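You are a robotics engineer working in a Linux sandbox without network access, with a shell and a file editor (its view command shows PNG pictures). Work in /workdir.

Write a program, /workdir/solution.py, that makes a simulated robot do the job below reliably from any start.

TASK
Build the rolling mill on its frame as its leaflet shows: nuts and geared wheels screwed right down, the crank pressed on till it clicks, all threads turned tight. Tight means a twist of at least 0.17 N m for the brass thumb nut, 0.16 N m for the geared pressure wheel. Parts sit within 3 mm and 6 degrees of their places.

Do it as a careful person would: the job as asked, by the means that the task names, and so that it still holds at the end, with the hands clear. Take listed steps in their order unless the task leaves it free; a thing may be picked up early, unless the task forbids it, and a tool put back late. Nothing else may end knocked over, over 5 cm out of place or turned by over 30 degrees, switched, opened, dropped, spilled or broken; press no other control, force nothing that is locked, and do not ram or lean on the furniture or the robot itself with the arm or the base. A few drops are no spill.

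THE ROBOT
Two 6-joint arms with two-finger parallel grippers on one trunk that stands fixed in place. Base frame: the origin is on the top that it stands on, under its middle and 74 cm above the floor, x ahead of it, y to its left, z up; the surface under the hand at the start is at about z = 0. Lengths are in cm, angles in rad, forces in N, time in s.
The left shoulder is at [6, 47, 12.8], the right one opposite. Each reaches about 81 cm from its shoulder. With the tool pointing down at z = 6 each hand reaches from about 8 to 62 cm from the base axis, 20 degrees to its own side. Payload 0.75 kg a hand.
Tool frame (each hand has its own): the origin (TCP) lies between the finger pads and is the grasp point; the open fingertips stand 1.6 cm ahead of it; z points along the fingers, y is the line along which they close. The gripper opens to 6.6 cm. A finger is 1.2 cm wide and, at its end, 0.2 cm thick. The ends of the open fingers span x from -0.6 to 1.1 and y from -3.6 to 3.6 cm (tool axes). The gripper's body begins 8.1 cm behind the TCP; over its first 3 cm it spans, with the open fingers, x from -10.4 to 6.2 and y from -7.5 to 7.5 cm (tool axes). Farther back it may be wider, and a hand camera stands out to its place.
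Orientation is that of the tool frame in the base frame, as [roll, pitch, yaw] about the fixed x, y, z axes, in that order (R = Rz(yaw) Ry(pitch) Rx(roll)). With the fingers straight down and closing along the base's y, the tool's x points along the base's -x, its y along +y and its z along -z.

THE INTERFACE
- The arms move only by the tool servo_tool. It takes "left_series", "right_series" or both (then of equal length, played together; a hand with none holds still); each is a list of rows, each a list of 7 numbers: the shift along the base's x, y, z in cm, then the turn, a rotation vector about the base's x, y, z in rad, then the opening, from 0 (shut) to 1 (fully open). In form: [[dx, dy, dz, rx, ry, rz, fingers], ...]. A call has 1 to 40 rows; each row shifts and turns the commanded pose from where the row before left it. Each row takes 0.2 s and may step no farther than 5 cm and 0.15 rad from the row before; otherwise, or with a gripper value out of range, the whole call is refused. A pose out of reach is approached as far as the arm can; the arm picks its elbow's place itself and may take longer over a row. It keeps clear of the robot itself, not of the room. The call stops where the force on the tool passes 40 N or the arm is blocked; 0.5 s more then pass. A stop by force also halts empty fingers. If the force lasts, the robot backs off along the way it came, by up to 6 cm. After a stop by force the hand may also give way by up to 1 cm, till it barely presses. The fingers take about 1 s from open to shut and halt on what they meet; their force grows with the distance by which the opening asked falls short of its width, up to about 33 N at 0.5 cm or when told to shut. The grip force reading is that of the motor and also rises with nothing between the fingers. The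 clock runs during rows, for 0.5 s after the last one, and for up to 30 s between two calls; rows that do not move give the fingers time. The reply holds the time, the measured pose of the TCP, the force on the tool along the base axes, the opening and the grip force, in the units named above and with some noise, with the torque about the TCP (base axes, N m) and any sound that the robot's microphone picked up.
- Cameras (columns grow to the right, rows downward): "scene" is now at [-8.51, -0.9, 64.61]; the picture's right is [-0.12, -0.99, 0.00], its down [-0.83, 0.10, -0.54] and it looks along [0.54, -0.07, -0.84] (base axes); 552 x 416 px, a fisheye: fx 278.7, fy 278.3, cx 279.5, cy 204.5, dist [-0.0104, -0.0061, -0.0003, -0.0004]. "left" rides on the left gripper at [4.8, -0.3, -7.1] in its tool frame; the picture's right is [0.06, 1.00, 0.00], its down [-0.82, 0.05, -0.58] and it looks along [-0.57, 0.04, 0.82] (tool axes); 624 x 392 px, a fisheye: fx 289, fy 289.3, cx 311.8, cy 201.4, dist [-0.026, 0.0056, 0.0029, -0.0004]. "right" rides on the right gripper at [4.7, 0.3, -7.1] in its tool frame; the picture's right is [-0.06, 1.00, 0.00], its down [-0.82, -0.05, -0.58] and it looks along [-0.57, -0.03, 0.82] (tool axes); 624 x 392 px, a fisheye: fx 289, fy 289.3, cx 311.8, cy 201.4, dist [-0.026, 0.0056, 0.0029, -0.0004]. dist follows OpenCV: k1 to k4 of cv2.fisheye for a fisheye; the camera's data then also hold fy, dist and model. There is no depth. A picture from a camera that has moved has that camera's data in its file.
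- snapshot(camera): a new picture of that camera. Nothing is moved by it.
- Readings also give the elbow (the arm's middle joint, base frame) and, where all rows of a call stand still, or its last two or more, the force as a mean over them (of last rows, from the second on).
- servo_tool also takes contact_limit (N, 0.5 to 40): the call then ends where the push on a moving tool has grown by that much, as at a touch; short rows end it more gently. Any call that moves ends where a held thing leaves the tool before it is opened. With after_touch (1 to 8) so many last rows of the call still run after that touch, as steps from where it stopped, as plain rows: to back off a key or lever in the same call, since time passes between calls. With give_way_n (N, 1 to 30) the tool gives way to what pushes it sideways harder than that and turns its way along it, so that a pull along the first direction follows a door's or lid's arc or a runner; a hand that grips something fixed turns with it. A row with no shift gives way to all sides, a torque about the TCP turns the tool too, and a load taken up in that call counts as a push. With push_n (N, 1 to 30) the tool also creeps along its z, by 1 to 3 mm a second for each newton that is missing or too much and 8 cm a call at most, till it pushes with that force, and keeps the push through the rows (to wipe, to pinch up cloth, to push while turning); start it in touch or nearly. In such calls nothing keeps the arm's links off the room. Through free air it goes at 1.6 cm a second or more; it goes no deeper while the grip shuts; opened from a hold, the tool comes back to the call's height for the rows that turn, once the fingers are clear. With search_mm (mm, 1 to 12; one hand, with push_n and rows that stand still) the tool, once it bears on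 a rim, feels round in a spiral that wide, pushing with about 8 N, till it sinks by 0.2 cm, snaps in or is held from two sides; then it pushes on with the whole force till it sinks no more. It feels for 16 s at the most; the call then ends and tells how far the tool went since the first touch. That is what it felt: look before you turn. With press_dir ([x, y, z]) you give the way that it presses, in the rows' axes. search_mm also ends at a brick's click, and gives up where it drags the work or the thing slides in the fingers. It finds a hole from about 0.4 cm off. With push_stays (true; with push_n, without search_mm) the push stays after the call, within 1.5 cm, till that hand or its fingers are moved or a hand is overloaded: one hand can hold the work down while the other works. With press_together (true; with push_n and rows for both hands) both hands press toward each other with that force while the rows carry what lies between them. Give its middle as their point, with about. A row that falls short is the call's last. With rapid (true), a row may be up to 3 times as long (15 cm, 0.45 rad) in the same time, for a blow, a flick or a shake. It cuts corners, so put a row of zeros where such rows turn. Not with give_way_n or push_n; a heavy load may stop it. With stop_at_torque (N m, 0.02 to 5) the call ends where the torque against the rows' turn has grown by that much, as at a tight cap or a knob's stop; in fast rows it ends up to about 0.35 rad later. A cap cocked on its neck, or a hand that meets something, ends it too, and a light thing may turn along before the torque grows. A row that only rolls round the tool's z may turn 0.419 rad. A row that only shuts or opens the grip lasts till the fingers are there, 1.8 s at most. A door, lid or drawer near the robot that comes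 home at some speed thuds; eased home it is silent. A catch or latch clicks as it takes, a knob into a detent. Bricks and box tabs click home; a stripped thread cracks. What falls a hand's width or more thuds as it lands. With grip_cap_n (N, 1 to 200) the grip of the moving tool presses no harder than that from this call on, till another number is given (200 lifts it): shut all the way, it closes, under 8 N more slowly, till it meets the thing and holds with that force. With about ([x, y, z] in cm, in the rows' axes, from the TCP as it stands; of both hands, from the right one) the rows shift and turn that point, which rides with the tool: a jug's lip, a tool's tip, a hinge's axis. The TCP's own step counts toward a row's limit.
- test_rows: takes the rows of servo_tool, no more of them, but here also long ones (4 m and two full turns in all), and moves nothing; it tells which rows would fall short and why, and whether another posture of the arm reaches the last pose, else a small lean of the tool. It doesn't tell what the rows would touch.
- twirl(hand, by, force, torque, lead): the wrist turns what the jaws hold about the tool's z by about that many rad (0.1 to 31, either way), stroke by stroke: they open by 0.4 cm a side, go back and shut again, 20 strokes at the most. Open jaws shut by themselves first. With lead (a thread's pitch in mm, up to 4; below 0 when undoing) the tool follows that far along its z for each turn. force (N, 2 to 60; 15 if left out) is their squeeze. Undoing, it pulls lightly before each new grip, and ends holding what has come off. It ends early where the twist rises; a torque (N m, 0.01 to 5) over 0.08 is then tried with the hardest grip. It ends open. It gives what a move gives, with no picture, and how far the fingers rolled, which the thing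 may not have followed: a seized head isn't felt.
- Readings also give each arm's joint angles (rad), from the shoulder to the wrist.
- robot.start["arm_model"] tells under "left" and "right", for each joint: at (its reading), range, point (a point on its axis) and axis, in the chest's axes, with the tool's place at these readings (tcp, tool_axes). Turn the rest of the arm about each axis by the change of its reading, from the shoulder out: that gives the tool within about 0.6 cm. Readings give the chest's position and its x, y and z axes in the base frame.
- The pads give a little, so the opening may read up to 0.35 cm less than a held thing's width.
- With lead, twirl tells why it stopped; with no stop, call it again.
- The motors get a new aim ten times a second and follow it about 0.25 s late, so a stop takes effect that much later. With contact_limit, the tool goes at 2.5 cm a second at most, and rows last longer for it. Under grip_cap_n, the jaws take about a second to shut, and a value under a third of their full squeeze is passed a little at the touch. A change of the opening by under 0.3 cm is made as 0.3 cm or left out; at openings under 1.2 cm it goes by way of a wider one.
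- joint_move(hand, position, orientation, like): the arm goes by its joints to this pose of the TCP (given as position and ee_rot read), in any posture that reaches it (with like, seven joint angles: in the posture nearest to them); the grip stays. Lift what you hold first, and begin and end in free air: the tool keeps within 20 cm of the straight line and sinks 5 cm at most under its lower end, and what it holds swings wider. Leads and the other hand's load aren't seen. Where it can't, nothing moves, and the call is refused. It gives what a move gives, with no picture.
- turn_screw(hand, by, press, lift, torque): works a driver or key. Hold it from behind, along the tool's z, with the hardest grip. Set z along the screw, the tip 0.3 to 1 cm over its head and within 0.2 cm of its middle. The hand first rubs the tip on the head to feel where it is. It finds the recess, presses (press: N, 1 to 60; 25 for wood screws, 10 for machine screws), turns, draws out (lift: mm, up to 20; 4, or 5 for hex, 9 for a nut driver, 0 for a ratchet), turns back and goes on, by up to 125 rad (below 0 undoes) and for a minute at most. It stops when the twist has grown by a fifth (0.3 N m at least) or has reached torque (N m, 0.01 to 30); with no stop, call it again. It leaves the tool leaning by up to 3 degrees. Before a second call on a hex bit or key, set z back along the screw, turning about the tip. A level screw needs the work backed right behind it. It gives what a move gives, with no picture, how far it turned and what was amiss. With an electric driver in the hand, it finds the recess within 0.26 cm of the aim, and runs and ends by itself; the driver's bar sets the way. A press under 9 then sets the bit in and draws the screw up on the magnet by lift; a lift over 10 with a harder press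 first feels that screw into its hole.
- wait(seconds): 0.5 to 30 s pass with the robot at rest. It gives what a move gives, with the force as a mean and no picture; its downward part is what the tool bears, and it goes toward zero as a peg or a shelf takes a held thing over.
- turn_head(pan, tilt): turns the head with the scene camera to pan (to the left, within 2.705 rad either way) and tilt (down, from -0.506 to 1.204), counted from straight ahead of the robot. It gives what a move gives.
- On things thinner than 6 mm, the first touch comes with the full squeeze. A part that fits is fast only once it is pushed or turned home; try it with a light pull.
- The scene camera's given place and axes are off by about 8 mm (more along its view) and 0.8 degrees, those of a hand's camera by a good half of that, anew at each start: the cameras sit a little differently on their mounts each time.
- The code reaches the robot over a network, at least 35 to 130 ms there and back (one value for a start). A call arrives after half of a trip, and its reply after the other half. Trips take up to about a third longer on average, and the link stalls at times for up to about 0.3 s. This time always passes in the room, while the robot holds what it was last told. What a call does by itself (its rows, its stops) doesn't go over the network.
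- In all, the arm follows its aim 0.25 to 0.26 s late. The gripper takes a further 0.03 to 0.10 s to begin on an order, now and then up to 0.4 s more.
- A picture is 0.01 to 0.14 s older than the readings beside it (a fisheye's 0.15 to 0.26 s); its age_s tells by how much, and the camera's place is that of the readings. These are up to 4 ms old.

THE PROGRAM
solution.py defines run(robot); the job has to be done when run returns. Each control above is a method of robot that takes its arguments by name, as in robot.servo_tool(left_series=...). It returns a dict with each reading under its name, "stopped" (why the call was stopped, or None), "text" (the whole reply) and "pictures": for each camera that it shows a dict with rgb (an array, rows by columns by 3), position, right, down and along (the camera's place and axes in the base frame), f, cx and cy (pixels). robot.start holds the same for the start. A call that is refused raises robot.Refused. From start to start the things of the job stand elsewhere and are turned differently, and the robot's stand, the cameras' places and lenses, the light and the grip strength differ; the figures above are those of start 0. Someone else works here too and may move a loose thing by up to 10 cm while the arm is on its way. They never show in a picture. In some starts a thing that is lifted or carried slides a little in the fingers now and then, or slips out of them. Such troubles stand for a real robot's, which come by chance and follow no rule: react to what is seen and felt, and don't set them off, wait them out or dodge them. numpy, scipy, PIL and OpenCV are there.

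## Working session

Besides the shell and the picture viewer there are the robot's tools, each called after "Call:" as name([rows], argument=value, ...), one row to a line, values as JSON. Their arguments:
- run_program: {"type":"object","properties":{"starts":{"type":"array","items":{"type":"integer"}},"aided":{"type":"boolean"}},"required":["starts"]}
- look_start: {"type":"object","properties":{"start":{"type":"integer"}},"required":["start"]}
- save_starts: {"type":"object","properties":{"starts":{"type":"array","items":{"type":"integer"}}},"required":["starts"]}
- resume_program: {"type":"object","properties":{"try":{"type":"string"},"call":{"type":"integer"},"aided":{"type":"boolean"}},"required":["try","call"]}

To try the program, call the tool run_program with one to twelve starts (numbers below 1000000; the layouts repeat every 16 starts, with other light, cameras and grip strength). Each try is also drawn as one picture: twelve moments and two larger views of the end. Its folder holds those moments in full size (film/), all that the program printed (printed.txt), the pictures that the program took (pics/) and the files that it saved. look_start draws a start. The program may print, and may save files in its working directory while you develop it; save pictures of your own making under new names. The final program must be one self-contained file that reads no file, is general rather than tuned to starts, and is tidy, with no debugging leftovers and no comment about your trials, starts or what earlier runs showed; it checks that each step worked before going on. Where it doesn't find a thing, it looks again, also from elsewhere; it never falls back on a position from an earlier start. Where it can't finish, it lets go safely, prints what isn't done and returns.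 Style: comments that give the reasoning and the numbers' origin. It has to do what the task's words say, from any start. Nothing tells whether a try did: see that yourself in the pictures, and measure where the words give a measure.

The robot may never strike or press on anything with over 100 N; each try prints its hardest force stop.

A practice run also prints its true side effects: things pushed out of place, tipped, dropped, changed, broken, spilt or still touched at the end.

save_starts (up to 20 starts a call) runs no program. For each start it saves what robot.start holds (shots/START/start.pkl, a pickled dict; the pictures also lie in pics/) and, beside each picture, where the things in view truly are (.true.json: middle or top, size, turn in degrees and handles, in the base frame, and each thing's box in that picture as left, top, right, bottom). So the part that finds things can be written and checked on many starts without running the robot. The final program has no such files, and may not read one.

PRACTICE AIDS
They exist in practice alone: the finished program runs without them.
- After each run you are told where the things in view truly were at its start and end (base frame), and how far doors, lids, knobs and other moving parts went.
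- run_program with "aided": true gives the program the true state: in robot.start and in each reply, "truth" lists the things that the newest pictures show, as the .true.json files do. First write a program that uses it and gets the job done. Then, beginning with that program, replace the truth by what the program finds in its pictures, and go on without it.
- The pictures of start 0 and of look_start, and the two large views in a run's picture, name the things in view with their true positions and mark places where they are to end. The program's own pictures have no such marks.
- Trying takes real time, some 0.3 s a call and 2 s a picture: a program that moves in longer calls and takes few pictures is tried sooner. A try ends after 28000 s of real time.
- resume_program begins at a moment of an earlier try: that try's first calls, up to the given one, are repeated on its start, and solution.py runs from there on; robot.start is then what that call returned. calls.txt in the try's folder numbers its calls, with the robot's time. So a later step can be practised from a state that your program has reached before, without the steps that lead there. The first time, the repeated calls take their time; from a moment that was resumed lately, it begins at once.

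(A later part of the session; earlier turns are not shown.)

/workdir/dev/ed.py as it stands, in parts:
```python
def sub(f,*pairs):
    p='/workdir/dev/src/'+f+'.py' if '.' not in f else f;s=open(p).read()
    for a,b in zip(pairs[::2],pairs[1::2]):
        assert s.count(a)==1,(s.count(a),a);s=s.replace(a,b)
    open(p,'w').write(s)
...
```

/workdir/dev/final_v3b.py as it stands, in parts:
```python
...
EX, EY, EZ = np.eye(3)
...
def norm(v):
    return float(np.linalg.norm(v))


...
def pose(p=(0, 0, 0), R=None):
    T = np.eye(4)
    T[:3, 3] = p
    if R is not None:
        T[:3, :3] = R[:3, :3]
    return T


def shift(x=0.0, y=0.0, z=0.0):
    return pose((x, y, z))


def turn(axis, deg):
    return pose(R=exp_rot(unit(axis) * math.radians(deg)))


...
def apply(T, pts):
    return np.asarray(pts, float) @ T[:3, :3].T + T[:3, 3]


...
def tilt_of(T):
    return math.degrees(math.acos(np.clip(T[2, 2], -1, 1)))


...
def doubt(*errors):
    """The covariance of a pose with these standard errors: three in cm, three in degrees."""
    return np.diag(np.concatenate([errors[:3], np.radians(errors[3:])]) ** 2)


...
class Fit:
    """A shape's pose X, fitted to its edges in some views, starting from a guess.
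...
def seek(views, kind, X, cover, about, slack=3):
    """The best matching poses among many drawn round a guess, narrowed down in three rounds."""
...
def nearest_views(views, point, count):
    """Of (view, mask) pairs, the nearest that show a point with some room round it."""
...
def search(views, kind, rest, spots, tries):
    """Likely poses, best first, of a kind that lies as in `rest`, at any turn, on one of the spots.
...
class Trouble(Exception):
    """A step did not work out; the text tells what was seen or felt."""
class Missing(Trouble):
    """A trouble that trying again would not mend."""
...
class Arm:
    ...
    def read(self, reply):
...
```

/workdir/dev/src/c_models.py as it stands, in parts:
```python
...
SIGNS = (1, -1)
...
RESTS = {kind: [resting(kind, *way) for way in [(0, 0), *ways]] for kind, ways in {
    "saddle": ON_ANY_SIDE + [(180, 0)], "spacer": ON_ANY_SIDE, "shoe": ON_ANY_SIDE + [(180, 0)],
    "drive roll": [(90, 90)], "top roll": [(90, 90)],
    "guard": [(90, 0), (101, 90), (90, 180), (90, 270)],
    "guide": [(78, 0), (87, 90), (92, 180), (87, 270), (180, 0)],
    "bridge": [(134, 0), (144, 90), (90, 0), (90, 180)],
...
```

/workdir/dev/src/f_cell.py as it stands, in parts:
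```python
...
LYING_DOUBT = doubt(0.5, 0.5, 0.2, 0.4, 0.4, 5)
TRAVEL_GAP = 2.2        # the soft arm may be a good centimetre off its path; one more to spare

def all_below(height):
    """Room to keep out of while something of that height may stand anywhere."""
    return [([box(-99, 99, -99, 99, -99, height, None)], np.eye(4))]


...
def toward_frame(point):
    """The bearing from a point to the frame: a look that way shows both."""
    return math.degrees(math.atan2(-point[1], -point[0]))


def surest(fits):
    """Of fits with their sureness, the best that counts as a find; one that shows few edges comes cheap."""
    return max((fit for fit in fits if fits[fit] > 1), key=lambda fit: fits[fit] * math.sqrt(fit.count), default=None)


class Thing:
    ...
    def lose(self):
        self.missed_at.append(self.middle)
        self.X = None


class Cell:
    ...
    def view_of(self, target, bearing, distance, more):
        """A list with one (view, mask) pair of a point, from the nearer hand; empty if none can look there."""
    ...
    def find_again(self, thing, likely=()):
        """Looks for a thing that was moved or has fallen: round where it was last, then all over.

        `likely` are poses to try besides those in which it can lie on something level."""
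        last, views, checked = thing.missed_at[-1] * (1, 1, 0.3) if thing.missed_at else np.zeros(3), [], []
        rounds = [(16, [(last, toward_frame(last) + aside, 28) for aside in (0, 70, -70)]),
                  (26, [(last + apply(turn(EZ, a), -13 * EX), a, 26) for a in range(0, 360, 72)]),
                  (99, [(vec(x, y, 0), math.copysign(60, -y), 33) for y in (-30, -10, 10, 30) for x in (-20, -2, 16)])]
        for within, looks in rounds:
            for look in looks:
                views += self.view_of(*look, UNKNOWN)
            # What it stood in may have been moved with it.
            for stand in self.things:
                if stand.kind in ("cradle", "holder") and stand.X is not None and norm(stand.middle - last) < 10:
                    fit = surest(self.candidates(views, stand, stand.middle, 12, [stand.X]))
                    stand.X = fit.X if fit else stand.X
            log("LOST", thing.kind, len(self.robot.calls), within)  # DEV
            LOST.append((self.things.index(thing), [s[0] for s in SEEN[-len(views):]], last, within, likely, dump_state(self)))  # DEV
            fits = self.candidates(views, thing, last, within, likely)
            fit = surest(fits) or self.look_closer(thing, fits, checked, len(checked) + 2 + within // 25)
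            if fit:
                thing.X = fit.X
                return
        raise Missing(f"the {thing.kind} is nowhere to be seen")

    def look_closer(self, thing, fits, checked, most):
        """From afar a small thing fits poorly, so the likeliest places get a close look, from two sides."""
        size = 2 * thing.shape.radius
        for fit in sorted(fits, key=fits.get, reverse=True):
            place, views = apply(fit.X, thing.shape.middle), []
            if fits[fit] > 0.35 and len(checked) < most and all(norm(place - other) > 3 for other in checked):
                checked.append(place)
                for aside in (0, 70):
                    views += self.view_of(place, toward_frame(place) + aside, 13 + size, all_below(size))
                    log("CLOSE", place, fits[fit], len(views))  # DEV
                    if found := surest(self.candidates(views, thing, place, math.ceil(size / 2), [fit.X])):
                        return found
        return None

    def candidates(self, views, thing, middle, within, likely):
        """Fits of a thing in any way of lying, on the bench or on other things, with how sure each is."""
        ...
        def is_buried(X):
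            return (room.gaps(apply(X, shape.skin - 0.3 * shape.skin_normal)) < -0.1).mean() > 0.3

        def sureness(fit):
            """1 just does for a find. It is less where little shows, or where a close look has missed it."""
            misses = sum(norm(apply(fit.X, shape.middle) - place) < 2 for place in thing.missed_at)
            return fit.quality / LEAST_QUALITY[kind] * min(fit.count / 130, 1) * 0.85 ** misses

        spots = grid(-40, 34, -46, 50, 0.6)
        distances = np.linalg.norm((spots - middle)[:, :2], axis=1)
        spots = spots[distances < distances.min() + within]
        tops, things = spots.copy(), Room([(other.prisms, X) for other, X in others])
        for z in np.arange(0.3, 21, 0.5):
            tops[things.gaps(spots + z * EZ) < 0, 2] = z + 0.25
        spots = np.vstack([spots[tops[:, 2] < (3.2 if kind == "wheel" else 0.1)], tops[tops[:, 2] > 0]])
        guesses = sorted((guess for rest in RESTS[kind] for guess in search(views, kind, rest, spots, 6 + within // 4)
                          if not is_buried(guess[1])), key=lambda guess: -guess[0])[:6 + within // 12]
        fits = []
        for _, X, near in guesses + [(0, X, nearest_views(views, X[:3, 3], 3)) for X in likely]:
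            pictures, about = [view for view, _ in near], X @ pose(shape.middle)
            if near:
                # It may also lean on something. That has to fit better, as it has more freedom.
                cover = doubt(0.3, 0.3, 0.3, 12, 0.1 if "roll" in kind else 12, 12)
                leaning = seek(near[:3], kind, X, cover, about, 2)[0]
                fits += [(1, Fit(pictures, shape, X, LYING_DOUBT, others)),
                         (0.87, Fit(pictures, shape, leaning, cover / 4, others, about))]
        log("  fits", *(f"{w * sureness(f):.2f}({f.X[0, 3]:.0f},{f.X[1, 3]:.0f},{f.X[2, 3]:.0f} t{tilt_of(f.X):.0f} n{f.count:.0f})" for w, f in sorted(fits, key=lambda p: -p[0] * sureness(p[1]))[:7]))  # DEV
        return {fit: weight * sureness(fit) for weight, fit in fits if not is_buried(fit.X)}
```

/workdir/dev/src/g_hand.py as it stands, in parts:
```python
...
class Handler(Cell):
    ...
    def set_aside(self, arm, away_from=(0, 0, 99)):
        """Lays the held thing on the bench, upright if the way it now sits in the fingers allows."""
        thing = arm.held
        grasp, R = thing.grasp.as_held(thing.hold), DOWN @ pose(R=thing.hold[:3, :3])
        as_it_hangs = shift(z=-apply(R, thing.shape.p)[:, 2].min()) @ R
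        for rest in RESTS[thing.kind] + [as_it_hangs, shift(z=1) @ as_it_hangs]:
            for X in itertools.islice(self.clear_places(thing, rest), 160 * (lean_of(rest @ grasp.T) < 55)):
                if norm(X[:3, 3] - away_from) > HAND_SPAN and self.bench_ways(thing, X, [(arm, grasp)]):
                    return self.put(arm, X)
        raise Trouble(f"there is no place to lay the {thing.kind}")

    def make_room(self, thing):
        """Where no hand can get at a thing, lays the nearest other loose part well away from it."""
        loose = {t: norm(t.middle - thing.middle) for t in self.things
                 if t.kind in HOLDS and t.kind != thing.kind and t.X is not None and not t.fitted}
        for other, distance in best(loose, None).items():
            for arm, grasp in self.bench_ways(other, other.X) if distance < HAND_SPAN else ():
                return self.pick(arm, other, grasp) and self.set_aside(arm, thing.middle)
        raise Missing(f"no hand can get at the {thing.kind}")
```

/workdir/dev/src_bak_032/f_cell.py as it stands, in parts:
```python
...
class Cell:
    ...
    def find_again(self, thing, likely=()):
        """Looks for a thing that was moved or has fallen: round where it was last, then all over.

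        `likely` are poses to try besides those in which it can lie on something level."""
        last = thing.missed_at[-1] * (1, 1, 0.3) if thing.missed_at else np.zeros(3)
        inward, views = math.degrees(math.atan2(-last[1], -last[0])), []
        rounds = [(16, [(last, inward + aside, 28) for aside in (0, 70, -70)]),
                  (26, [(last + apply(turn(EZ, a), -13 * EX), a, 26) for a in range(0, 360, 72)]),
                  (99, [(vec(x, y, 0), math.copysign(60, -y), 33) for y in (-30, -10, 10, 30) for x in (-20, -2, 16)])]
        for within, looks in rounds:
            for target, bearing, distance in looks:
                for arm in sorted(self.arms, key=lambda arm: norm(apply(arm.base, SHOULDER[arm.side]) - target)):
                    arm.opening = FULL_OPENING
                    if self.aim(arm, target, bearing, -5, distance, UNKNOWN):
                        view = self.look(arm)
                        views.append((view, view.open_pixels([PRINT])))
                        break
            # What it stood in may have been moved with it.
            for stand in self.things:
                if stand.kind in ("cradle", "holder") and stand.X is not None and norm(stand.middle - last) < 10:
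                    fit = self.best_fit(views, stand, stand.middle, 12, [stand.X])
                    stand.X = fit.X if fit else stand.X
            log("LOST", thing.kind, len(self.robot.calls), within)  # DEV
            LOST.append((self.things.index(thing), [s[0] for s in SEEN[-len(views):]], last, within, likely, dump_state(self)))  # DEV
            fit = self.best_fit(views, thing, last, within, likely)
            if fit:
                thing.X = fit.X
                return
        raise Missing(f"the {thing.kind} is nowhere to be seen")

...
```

```bash
cd /workdir/dev; cp -r src src_bak_036; cat ed.py; grep -n "RESTS" src/*.py | head -20; cat > e47.py <<'E'
from ed import *
sub('f_cell.py',
'''TRAVEL_GAP = 2.2 ''','''SURE = 1.25             # times the least quality: more than a look-alike on the mill or in its shadow gets
TRAVEL_GAP = 2.2 ''',
'''def surest(fits):
    """Of fits with their sureness, the best that counts as a find; one that shows few edges comes cheap."""
    return max((fit for fit in fits if fits[fit] > 1), key=lambda fit: fits[fit] * math.sqrt(fit.count), default=None)
''','''def surest(fits, least=SURE):
    """Of fits with their sureness, the best that is sure enough; one that shows few edges comes cheap."""
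    return max((f for f in fits if fits[f] > least), key=lambda f: fits[f] * math.sqrt(f.count), default=None)


def on_level(shape, R):
    """A shape so turned, with its lowest point at height 0."""
    return shift(z=-apply(R, shape.p)[:, 2].min()) @ R
''',
'''        last, views, checked = thing.missed_at[-1] * (1, 1, 0.3) if thing.missed_at else np.zeros(3), [], []
''','''        last = thing.missed_at[-1] * (1, 1, 0.3) if thing.missed_at else np.zeros(3)
        views, checked, close_fits = [], [], {}
''',
'''            fit = surest(fits) or self.look_closer(thing, fits, checked, len(checked) + 2 + within // 25)
            if fit:
                thing.X = fit.X
                return
        raise Missing(f"the {thing.kind} is nowhere to be seen")

    def look_closer(self, thing, fits, checked, most):
        """From afar a small thing fits poorly, so the likeliest places get a close look, from two sides."""
        size = 2 * thing.shape.radius
        for fit in sorted(fits, key=fits.get, reverse=True):
            place, views = apply(fit.X, thing.shape.middle), []
            if fits[fit] > 0.35 and len(checked) < most and all(norm(place - other) > 3 for other in checked):
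                checked.append(place)
                for aside in (0, 70):
                    views += self.view_of(place, toward_frame(place) + aside, 13 + size, all_below(size))
                    log("CLOSE", place, fits[fit], len(views))  # DEV
                    if found := surest(self.candidates(views, thing, place, math.ceil(size / 2), [fit.X])):
                        return found
        return None
''','''            if not surest(fits):
                fits = self.look_closer(thing, fits, checked, len(checked) + 2 + within // 25)
                close_fits |= fits
            if surest(fits):
                break
        fit = surest(fits) or surest(close_fits, 1)
        if not fit:
            raise Missing(f"the {thing.kind} is nowhere to be seen")
        thing.X = fit.X

    def look_closer(self, thing, fits, checked, most):
        """From afar a small thing fits poorly, so the likeliest places get a close look, from two sides."""
        size, close_fits = 2 * thing.shape.radius, {}
        for fit in sorted(fits, key=fits.get, reverse=True):
            place, views = apply(fit.X, thing.shape.middle), []
            if fits[fit] > 0.35 and len(checked) < most and all(norm(place - other) > 3 for other in checked):
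                checked.append(place)
                for aside in (0, 70):
                    views += self.view_of(place, toward_frame(place) + aside, 13 + size, all_below(size))
                    log("CLOSE", place, fits[fit], len(views))  # DEV
                    here = self.candidates(views, thing, place, math.ceil(size / 2), [fit.X])
                    if surest(here):
                        return here
                close_fits |= here
        return close_fits
''',
'''        spots = np.vstack([spots[tops[:, 2] < (3.2 if kind == "wheel" else 0.1)], tops[tops[:, 2] > 0]])
        guesses = sorted((guess for rest in RESTS[kind] for guess in search(views, kind, rest, spots, 6 + within // 4)
                          if not is_buried(guess[1])), key=lambda guess: -guess[0])[:6 + within // 12]
        fits = []
        for _, X, near in guesses + [(0, X, nearest_views(views, X[:3, 3], 3)) for X in likely]:
            pictures, about = [view for view, _ in near], X @ pose(shape.middle)
            if near:
                # It may also lean on something. That has to fit better, as it has more freedom.
                cover = doubt(0.3, 0.3, 0.3, 12, 0.1 if "roll" in kind else 12, 12)
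                leaning = seek(near[:3], kind, X, cover, about, 2)[0]
                fits += [(1, Fit(pictures, shape, X, LYING_DOUBT, others)),
                         (0.87, Fit(pictures, shape, leaning, cover / 4, others, about))]
        log("  fits", *(f"{w * sureness(f):.2f}({f.X[0, 3]:.0f},{f.X[1, 3]:.0f},{f.X[2, 3]:.0f} t{tilt_of(f.X):.0f} n{f.count:.0f})" for w, f in sorted(fits, key=lambda p: -p[0] * sureness(p[1]))[:7]))  # DEV
        return {fit: weight * sureness(fit) for weight, fit in fits if not is_buried(fit.X)}
''','''        floors = spots[tops[:, 2] < (3.2 if kind == "wheel" else 0.1)], tops[tops[:, 2] > 0]
        tipped = [on_level(shape, turn(axis, 30 * s) @ R) for R in RESTS[kind] for axis in (EX, EY) for s in SIGNS]
        cover, fits = doubt(0.3, 0.3, 0.3, 12, 0.1 if "roll" in kind else 12, 12), {}
        # It may also lean on something. That has to fit better, as it has more freedom.
        for rests, given, weight in ((RESTS[kind], likely, 1), (tipped, (), 0.87)):
            guesses = [guess for rest in rests for floor in floors
                       for guess in search(views, kind, rest, floor, 5 + within // 4) if not is_buried(guess[1])]
            guesses = sorted(guesses, key=lambda guess: -guess[0])[:7 + within // 12]
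            for _, X, near in guesses + [(0, X, nearest_views(views, X[:3, 3], 3)) for X in given]:
                pictures, about = [view for view, _ in near], X @ pose(shape.middle)
                if near:
                    lying = Fit(pictures, shape, X, LYING_DOUBT, others)
                    leaning = Fit(pictures, shape, seek(near[:3], kind, X, cover, about, 2)[0], cover / 4, others, about)
                    fits |= {f: w * sureness(f) for f, w in ((lying, weight), (leaning, 0.87)) if not is_buried(f.X)}
            log("  fits", *(f"{fits[f]:.2f}({f.X[0, 3]:.0f},{f.X[1, 3]:.0f},{f.X[2, 3]:.0f} t{tilt_of(f.X):.0f} n{f.count:.0f})" for f in sorted(fits, key=fits.get)[:-6:-1]))  # DEV
            if surest(fits) or within > 30:
                break
        return fits
''')
sub('g_hand.py',
'''        as_it_hangs = shift(z=-apply(R, thing.shape.p)[:, 2].min()) @ R
        for rest in RESTS[thing.kind] + [as_it_hangs, shift(z=1) @ as_it_hangs]:''',
'''        for rest in RESTS[thing.kind] + [shift(z=z) @ on_level(thing.shape, R) for z in (0, 1)]:''',
'''        raise Missing(f"no hand can get at the {thing.kind}")''',
'''        # It may be only a look-alike, so this counts as final only when a new search ends at the same place.
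        again = any(norm(thing.middle - place) < 1 for place in thing.missed_at[1:])
        thing.lose()
        raise (Missing if again else Trouble)(f"no hand can get at the {thing.kind}")''')
E
python e47.py; sed -n '/^RESTS/,/^$/p' src/c_models.py; sed -n '/^def rests_of/,/^$/p' src/c_models.py
```

```text
def sub(f,*pairs):
    p='/workdir/dev/src/'+f+'.py' if '.' not in f else f;s=open(p).read()
    for a,b in zip(pairs[::2],pairs[1::2]):
        assert s.count(a)==1,(s.count(a),a);s=s.replace(a,b)
    open(p,'w').write(s)
def between(f,a,b,new):
    p='/workdir/dev/src/'+f+'.py';s=open(p).read();i=s.index(a);j=s.index(b,i) if b else len(s)
    open(p,'w').write(s[:i]+new+s[j:])
src/c_models.py:131:RESTS = {kind: [resting(kind, *way) for way in [(0, 0), *ways]] for kind, ways in {
src/f_cell.py:335:        guesses = sorted((guess for rest in RESTS[kind] for guess in search(views, kind, rest, spots, 6 + within // 4)
src/g_hand.py:58:        self.rests = {i for i, rest in enumerate(RESTS[kind])
src/g_hand.py:168:            for i, rest in enumerate(RESTS[kind]):
src/g_hand.py:206:            rests = [thing.X] + [level @ rest for rest in RESTS[thing.kind] if thing.missed_at]
src/g_hand.py:303:        for rest in RESTS[thing.kind] + [as_it_hangs, shift(z=1) @ as_it_hangs]:
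RESTS = {kind: [resting(kind, *way) for way in [(0, 0), *ways]] for kind, ways in {
    "saddle": ON_ANY_SIDE + [(180, 0)], "spacer": ON_ANY_SIDE, "shoe": ON_ANY_SIDE + [(180, 0)],
    "drive roll": [(90, 90)], "top roll": [(90, 90)],
    "guard": [(90, 0), (101, 90), (90, 180), (90, 270)],
    "guide": [(78, 0), (87, 90), (92, 180), (87, 270), (180, 0)],
    "bridge": [(134, 0), (144, 90), (90, 0), (90, 180)],
    "nut": [(90, 0), (90, 180), (180, 0)], "wheel": [(63, 0), (90, 0), (90, 180), (180, 0)],
    "tee": [(90, 90), (102, 90)], "crank": [(90, 87), (90, 273), (90, 0), (149, 180)],
    "cradle": [], "holder": []}.items()}
Traceback (most recent call last):
  File "/workdir/dev/e47.py", line 2, in <module>
    sub('f_cell.py',
    ~~~^^^^^^^^^^^^^
  File "/workdir/dev/ed.py", line 2, in sub
    p='/workdir/dev/src/'+f+'.py' if '.' not in f else f;s=open(p).read()
                                                           ~~~~^^^
FileNotFoundError: [Errno 2] No such file or directory: 'f_cell.py'
```

```bash
cd /workdir/dev; sed -i "s/sub('f_cell.py'/sub('f_cell'/; s/sub('g_hand.py'/sub('g_hand'/" e47.py; python - <<'E'
s=open('e47.py').read()
s=s.replace('''        again = any(norm(thing.middle - place) < 1 for place in thing.missed_at[1:])
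        thing.lose()
        raise (Missing if again else Trouble)(f"no hand can get at the {thing.kind}")''','''        if any(norm(thing.middle - place) < 1 for place in thing.missed_at[1:]):
            raise Missing(f"no hand can get at the {thing.kind}")
        thing.lose()
        raise Trouble(f"the {thing.kind} seems to lie where no hand can get at it")''')
open('e47.py','w').write(s)
E
python e47.py; nproc; (for s in 200 201 202 203 204 205 206 207; do echo $s; done) | xargs -P 4 -I{} sh -c 'OMP_NUM_THREADS=1 OPENBLAS_NUM_THREADS=1 timeout 560 python t113.py 36 {} > /tmp/t113_{}.txt 2>&1'; cat /tmp/t113_20?.txt
```

```text
2
200 250 top ro 16 (-3,35,2 t90) (-12,18,5 t89) T None F 0.82
200 261 top ro 16 (-3,35,2 t90) T None F 1.09
200 273 top ro 16 (-3,35,2 t90) T None F 0.70
200 288 top ro 16 (-3,35,2 t90) T None F 0.86
200 304 top ro 16 (-3,35,2 t90) T None F 1.04
200 326 top ro 16 (-3,35,2 t90) T None F 1.07
200 336 top ro 16 (-3,35,2 t90) T None F 1.27
200 355 top ro 26 (-3,35,2 t90) T None F 0.86
200 393 top ro 99 (-3,35,2 t90) T 2.12 e.30 c.91 n799 t0 F 0.78
200 500 shoe 16 (-2,16,1 t90) T 2.75 e.58 c.93 n196 t90 F 0.58
200 559 guard 16 (-12,5,7 t0) (-14,-3,10 t0) T 2.20 e.58 c.93 n708 t0 F 0.09
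200 640 bridge 16 (-1,-20,2 t0) (-2,-21,5 t0) T 2.02 e.54 c.79 n1007 t0 F 1.18
200 866 wheel 16 (24,-30,3 t0) (24,-30,6 t0) T 2.95 e.48 c.91 n558 t0 F 1.53
200 950 wheel 16 (9,-1,2 t64) T 2.16 e.35 c.93 n453 t63 F 1.05
200 1096 crank 16 T None F 2.54
201 71 saddle 16 (14,16,1 t0) T 1.94 e.44 c.85 n303 t0 F 0.67
201 305 guard 16 (-13,3,7 t0) (-12,3,10 t0) T 1.50 e.53 c.66 n616 t0 F 0.10
201 346 guide 16 (-15,-29,2 t91) (-10,-28,8 t0) T None F 1.15
201 359 guide 16 (-15,-29,2 t91) T None F 1.10
201 375 guide 16 (-15,-29,2 t91) T None F 1.19
201 395 guide 26 (-15,-29,2 t91) T .65 e.18 c.83 n578 t98 F 0.84
201 437 guide 99 (-15,-29,2 t91) T 1.91 e.44 c.85 n662 t92 F 0.56
201 514 bridge 16 (4,-12,3 t9) T 1.84 e.51 c.90 n1028 t10 F 0.25
201 557 nut 16 (-8,20,1 t90) T None F 0.67
201 579 nut 26 (-8,20,1 t90) T .92 e.26 c.93 n242 t90 F 0.47
201 597 nut 16 (-14,-6,1 t180) T 1.02 e.47 c.52 n176 t0 F 0.41
201 1064 tee 16 (13,-12,6 t0) T 2.06 e.56 c.92 n344 t0 F 0.16
201 1105 crank 16 T None F 2.55
202 98 drive  16 (0,9,6 t52) T None F 0.94
202 114 drive  16 (0,9,6 t52) T 1.45 e.27 c.76 n1093 t39 F 0.75
202 130 drive  16 (0,9,6 t52) T None F 0.89
203 95 drive  16 (-8,22,3 t90) (-8,22,6 t90) T 1.40 e.21 c.83 n1024 t0 F 0.60
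203 190 spacer 16 (7,-8,2 t90) T 1.66 e.41 c.92 n208 t94 F 0.52
203 326 shoe 16 (-14,15,1 t180) (-22,26,4 t0) T 2.27 e.48 c.93 n314 t180 F 0.23
203 410 guide 16 (-23,-9,5 t0) (-23,-9,8 t1) T 1.37 e.37 c.83 n416 t12 F 0.43
203 566 nut 16 (1,-22,1 t0) T 2.03 e.61 c.89 n180 t0 F 0.35
203 582 nut 16 (-4,-34,1 t0) T None F 0.57
203 597 nut 26 (-4,-34,1 t0) T None F 0.63
203 637 nut 99 (-4,-34,1 t0) T 1.80 e.52 c.91 n250 t0 F 0.69
204 85 saddle 16 (20,34,1 t0) (19,34,4 t0) T 2.00 e.45 c.87 n338 t0 F 0.09
204 112 saddle 16 (-14,10,1 t0) (-20,7,1 t0) T 1.93 e.42 c.92 n323 t0 F 0.31
204 254 top ro 16 (-9,18,2 t99) (-8,26,6 t90) T 1.81 e.29 c.91 n930 t8 F 0.81
204 354 shoe 16 (-12,10,1 t0) (1,30,4 t0) T 1.92 e.48 c.76 n276 t0 F 0.55
204 432 guide 16 (-20,2,2 t87) (-22,-4,8 t0) T 2.22 e.49 c.89 n380 t87 F 0.25
204 652 nut 16 (6,-13,1 t0) T 1.67 e.54 c.81 n178 t0 F 0.24
204 766 wheel 16 (13,-25,3 t30) (13,-27,6 t1) T 1.94 e.34 c.98 n586 t29 F 0.60
204 784 wheel 16 (11,-4,3 t0) T 2.57 e.41 c.93 n544 t0 F 1.01
204 951 tee 16 (14,-15,6 t0) (14,-15,11 t0) T 2.06 e.57 c.89 n325 t0 F 0.35
204 992 crank 16 T None F 1.73
205 68 saddle 16 (11,-8,1 t0) T 2.26 e.47 c.95 n288 t0 F 0.15
205 138 spacer 16 (-11,8,2 t0) T 1.95 e.40 c.98 n314 t0 F 0.72
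205 154 spacer 16 (12,20,2 t0) (16,22,5 t0) T 1.80 e.36 c.99 n370 t0 F 0.97
205 327 guard 16 (-22,-16,7 t0) (-24,-15,10 t0) T 1.97 e.58 c.83 n527 t0 F 0.11
205 401 bridge 16 (-2,-15,2 t0) T 1.94 e.49 c.84 n1026 t0 F 0.85
205 446 nut 16 (-13,-6,1 t0) T 1.96 e.62 c.82 n174 t0 F 0.56
205 558 nut 16 (14,-9,1 t0) T 2.29 e.63 c.97 n179 t0 F 0.69
205 796 wheel 16 (18,-26,6 t25) (20,-31,7 t0) T 1.30 e.22 c.87 n528 t0 F 0.68
205 804 wheel 16 (18,-26,6 t25) T 1.77 e.38 c.94 n612 t25 F 0.81
205 830 wheel 16 (30,-29,3 t90) T .71 e.16 c.71 n238 t120 F 0.69
205 844 wheel 16 (30,-29,3 t90) T None F 1.00
205 854 wheel 16 (30,-29,3 t90) T None F 1.22
205 864 wheel 16 (30,-29,3 t90) T None F 1.17
205 877 wheel 16 (30,-29,3 t90) T None F 0.59
205 895 wheel 26 (30,-29,3 t90) T None F 0.85
205 905 wheel 16 (30,-29,3 t90) T None F 1.09
205 925 wheel 26 (30,-29,3 t90) T None F 0.86
206 169 top ro 16 (-2,27,3 t90) (-2,27,6 t90) T 1.79 e.29 c.78 n868 t0 F 0.84
206 216 shoe 16 (11,20,1 t0) (11,20,4 t0) T 1.72 e.51 c.62 n289 t0 F 0.70
206 311 guide 16 (-16,-5,3 t90) T 1.98 e.49 c.91 n524 t90 F 0.45
206 366 bridge 16 (-21,-5,2 t0) (-27,-3,5 t0) T 1.94 e.45 c.94 n1002 t0 F 0.59
206 376 bridge 16 (-21,-5,2 t0) T 2.60 e.66 c.84 n239 t0 F 1.21
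206 384 bridge 16 (-21,-5,2 t0) T 2.74 e.68 c.86 n157 t0 F 0.75
206 425 nut 16 (-9,-13,1 t0) (-13,-15,4 t0) T 1.29 e.52 c.61 n169 t0 F 0.84
206 530 nut 16 (-12,-5,1 t0) (-16,-4,4 t0) T 1.33 e.50 c.66 n174 t0 F 0.53
206 635 wheel 16 (8,-12,2 t64) T 2.17 e.40 c.92 n495 t64 F 0.88
206 723 wheel 16 (-5,-18,3 t180) T 2.09 e.33 c.94 n556 t180 F 0.24
206 846 tee 16 (9,-15,4 t0) T 1.88 e.55 c.84 n288 t0 F 0.25
206 879 crank 16 T None F 2.30
206 897 crank 16 T None F 2.40
207 323 guard 16 (5,17,2 t109) (-15,-24,10 t0) T 1.93 e.56 c.99 n770 t109 F 0.15
207 380 guide 16 (-12,-4,2 t91) T 2.17 e.46 c.93 n361 t92 F 0.99
207 453 bridge 16 (1,-19,2 t0) (1,-19,5 t1) T 1.90 e.52 c.77 n1068 t0 F 0.66
207 494 nut 16 (-17,1,1 t0) (-17,1,4 t0) T 1.32 e.56 c.57 n178 t0 F 0.80
207 706 wheel 16 (3,-16,3 t180) (18,-31,6 t0) T 1.53 e.25 c.91 n358 t180 F 0.29
207 722 wheel 16 (7,-8,3 t0) (7,-8,6 t2) T 1.54 e.28 c.78 n556 t0 F 0.85
207 753 wheel 16 (7,-8,3 t0) (-11,-9,2 t64) T 1.89 e.30 c.92 n490 t63 F 0.86
```

```bash
cd /workdir/dev; sed -i 's/^SURE = 1.25 /SURE = 1.35 /' src/f_cell.py; cat mkd.py; cat lg; python mkd.py 7 '{"":0.4,"wheel":0.6,"nut":0.6,"drive roll":0.6,"top roll":0.6}'; python -c "import ast;ast.parse(open('/workdir/solution.py').read())"; df -h /workdir | tail -1
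```

```text
import sys
from build import build
open('/tmp/cfg.py','w').write(f"FIRST, LAST, STATE, SEED, P_DROP = 0, 17, None, {sys.argv[1]}, {sys.argv[2]}\n")
build(['rec.py','/tmp/cfg.py','x_drop.py','x_job.py'])
#!/bin/bash
# lg run start from-pattern [exclude] [n]
grep -hv "^#.*snap\|^find\|^plan\|^go\|^frame${4:+\\|$4}" /workdir/runs/$(printf %03d $1)_*start$2/log.txt | sed -n "/$3/,\$p" | sed -E 's/ +/ /g; s/([ [-])0\./\1./g; s/; the commanded pose.*//' | cut -c1-420 | head -${5:-60}
2415 lines
/dev/vda        252G  8.1G   74G  10% /
```

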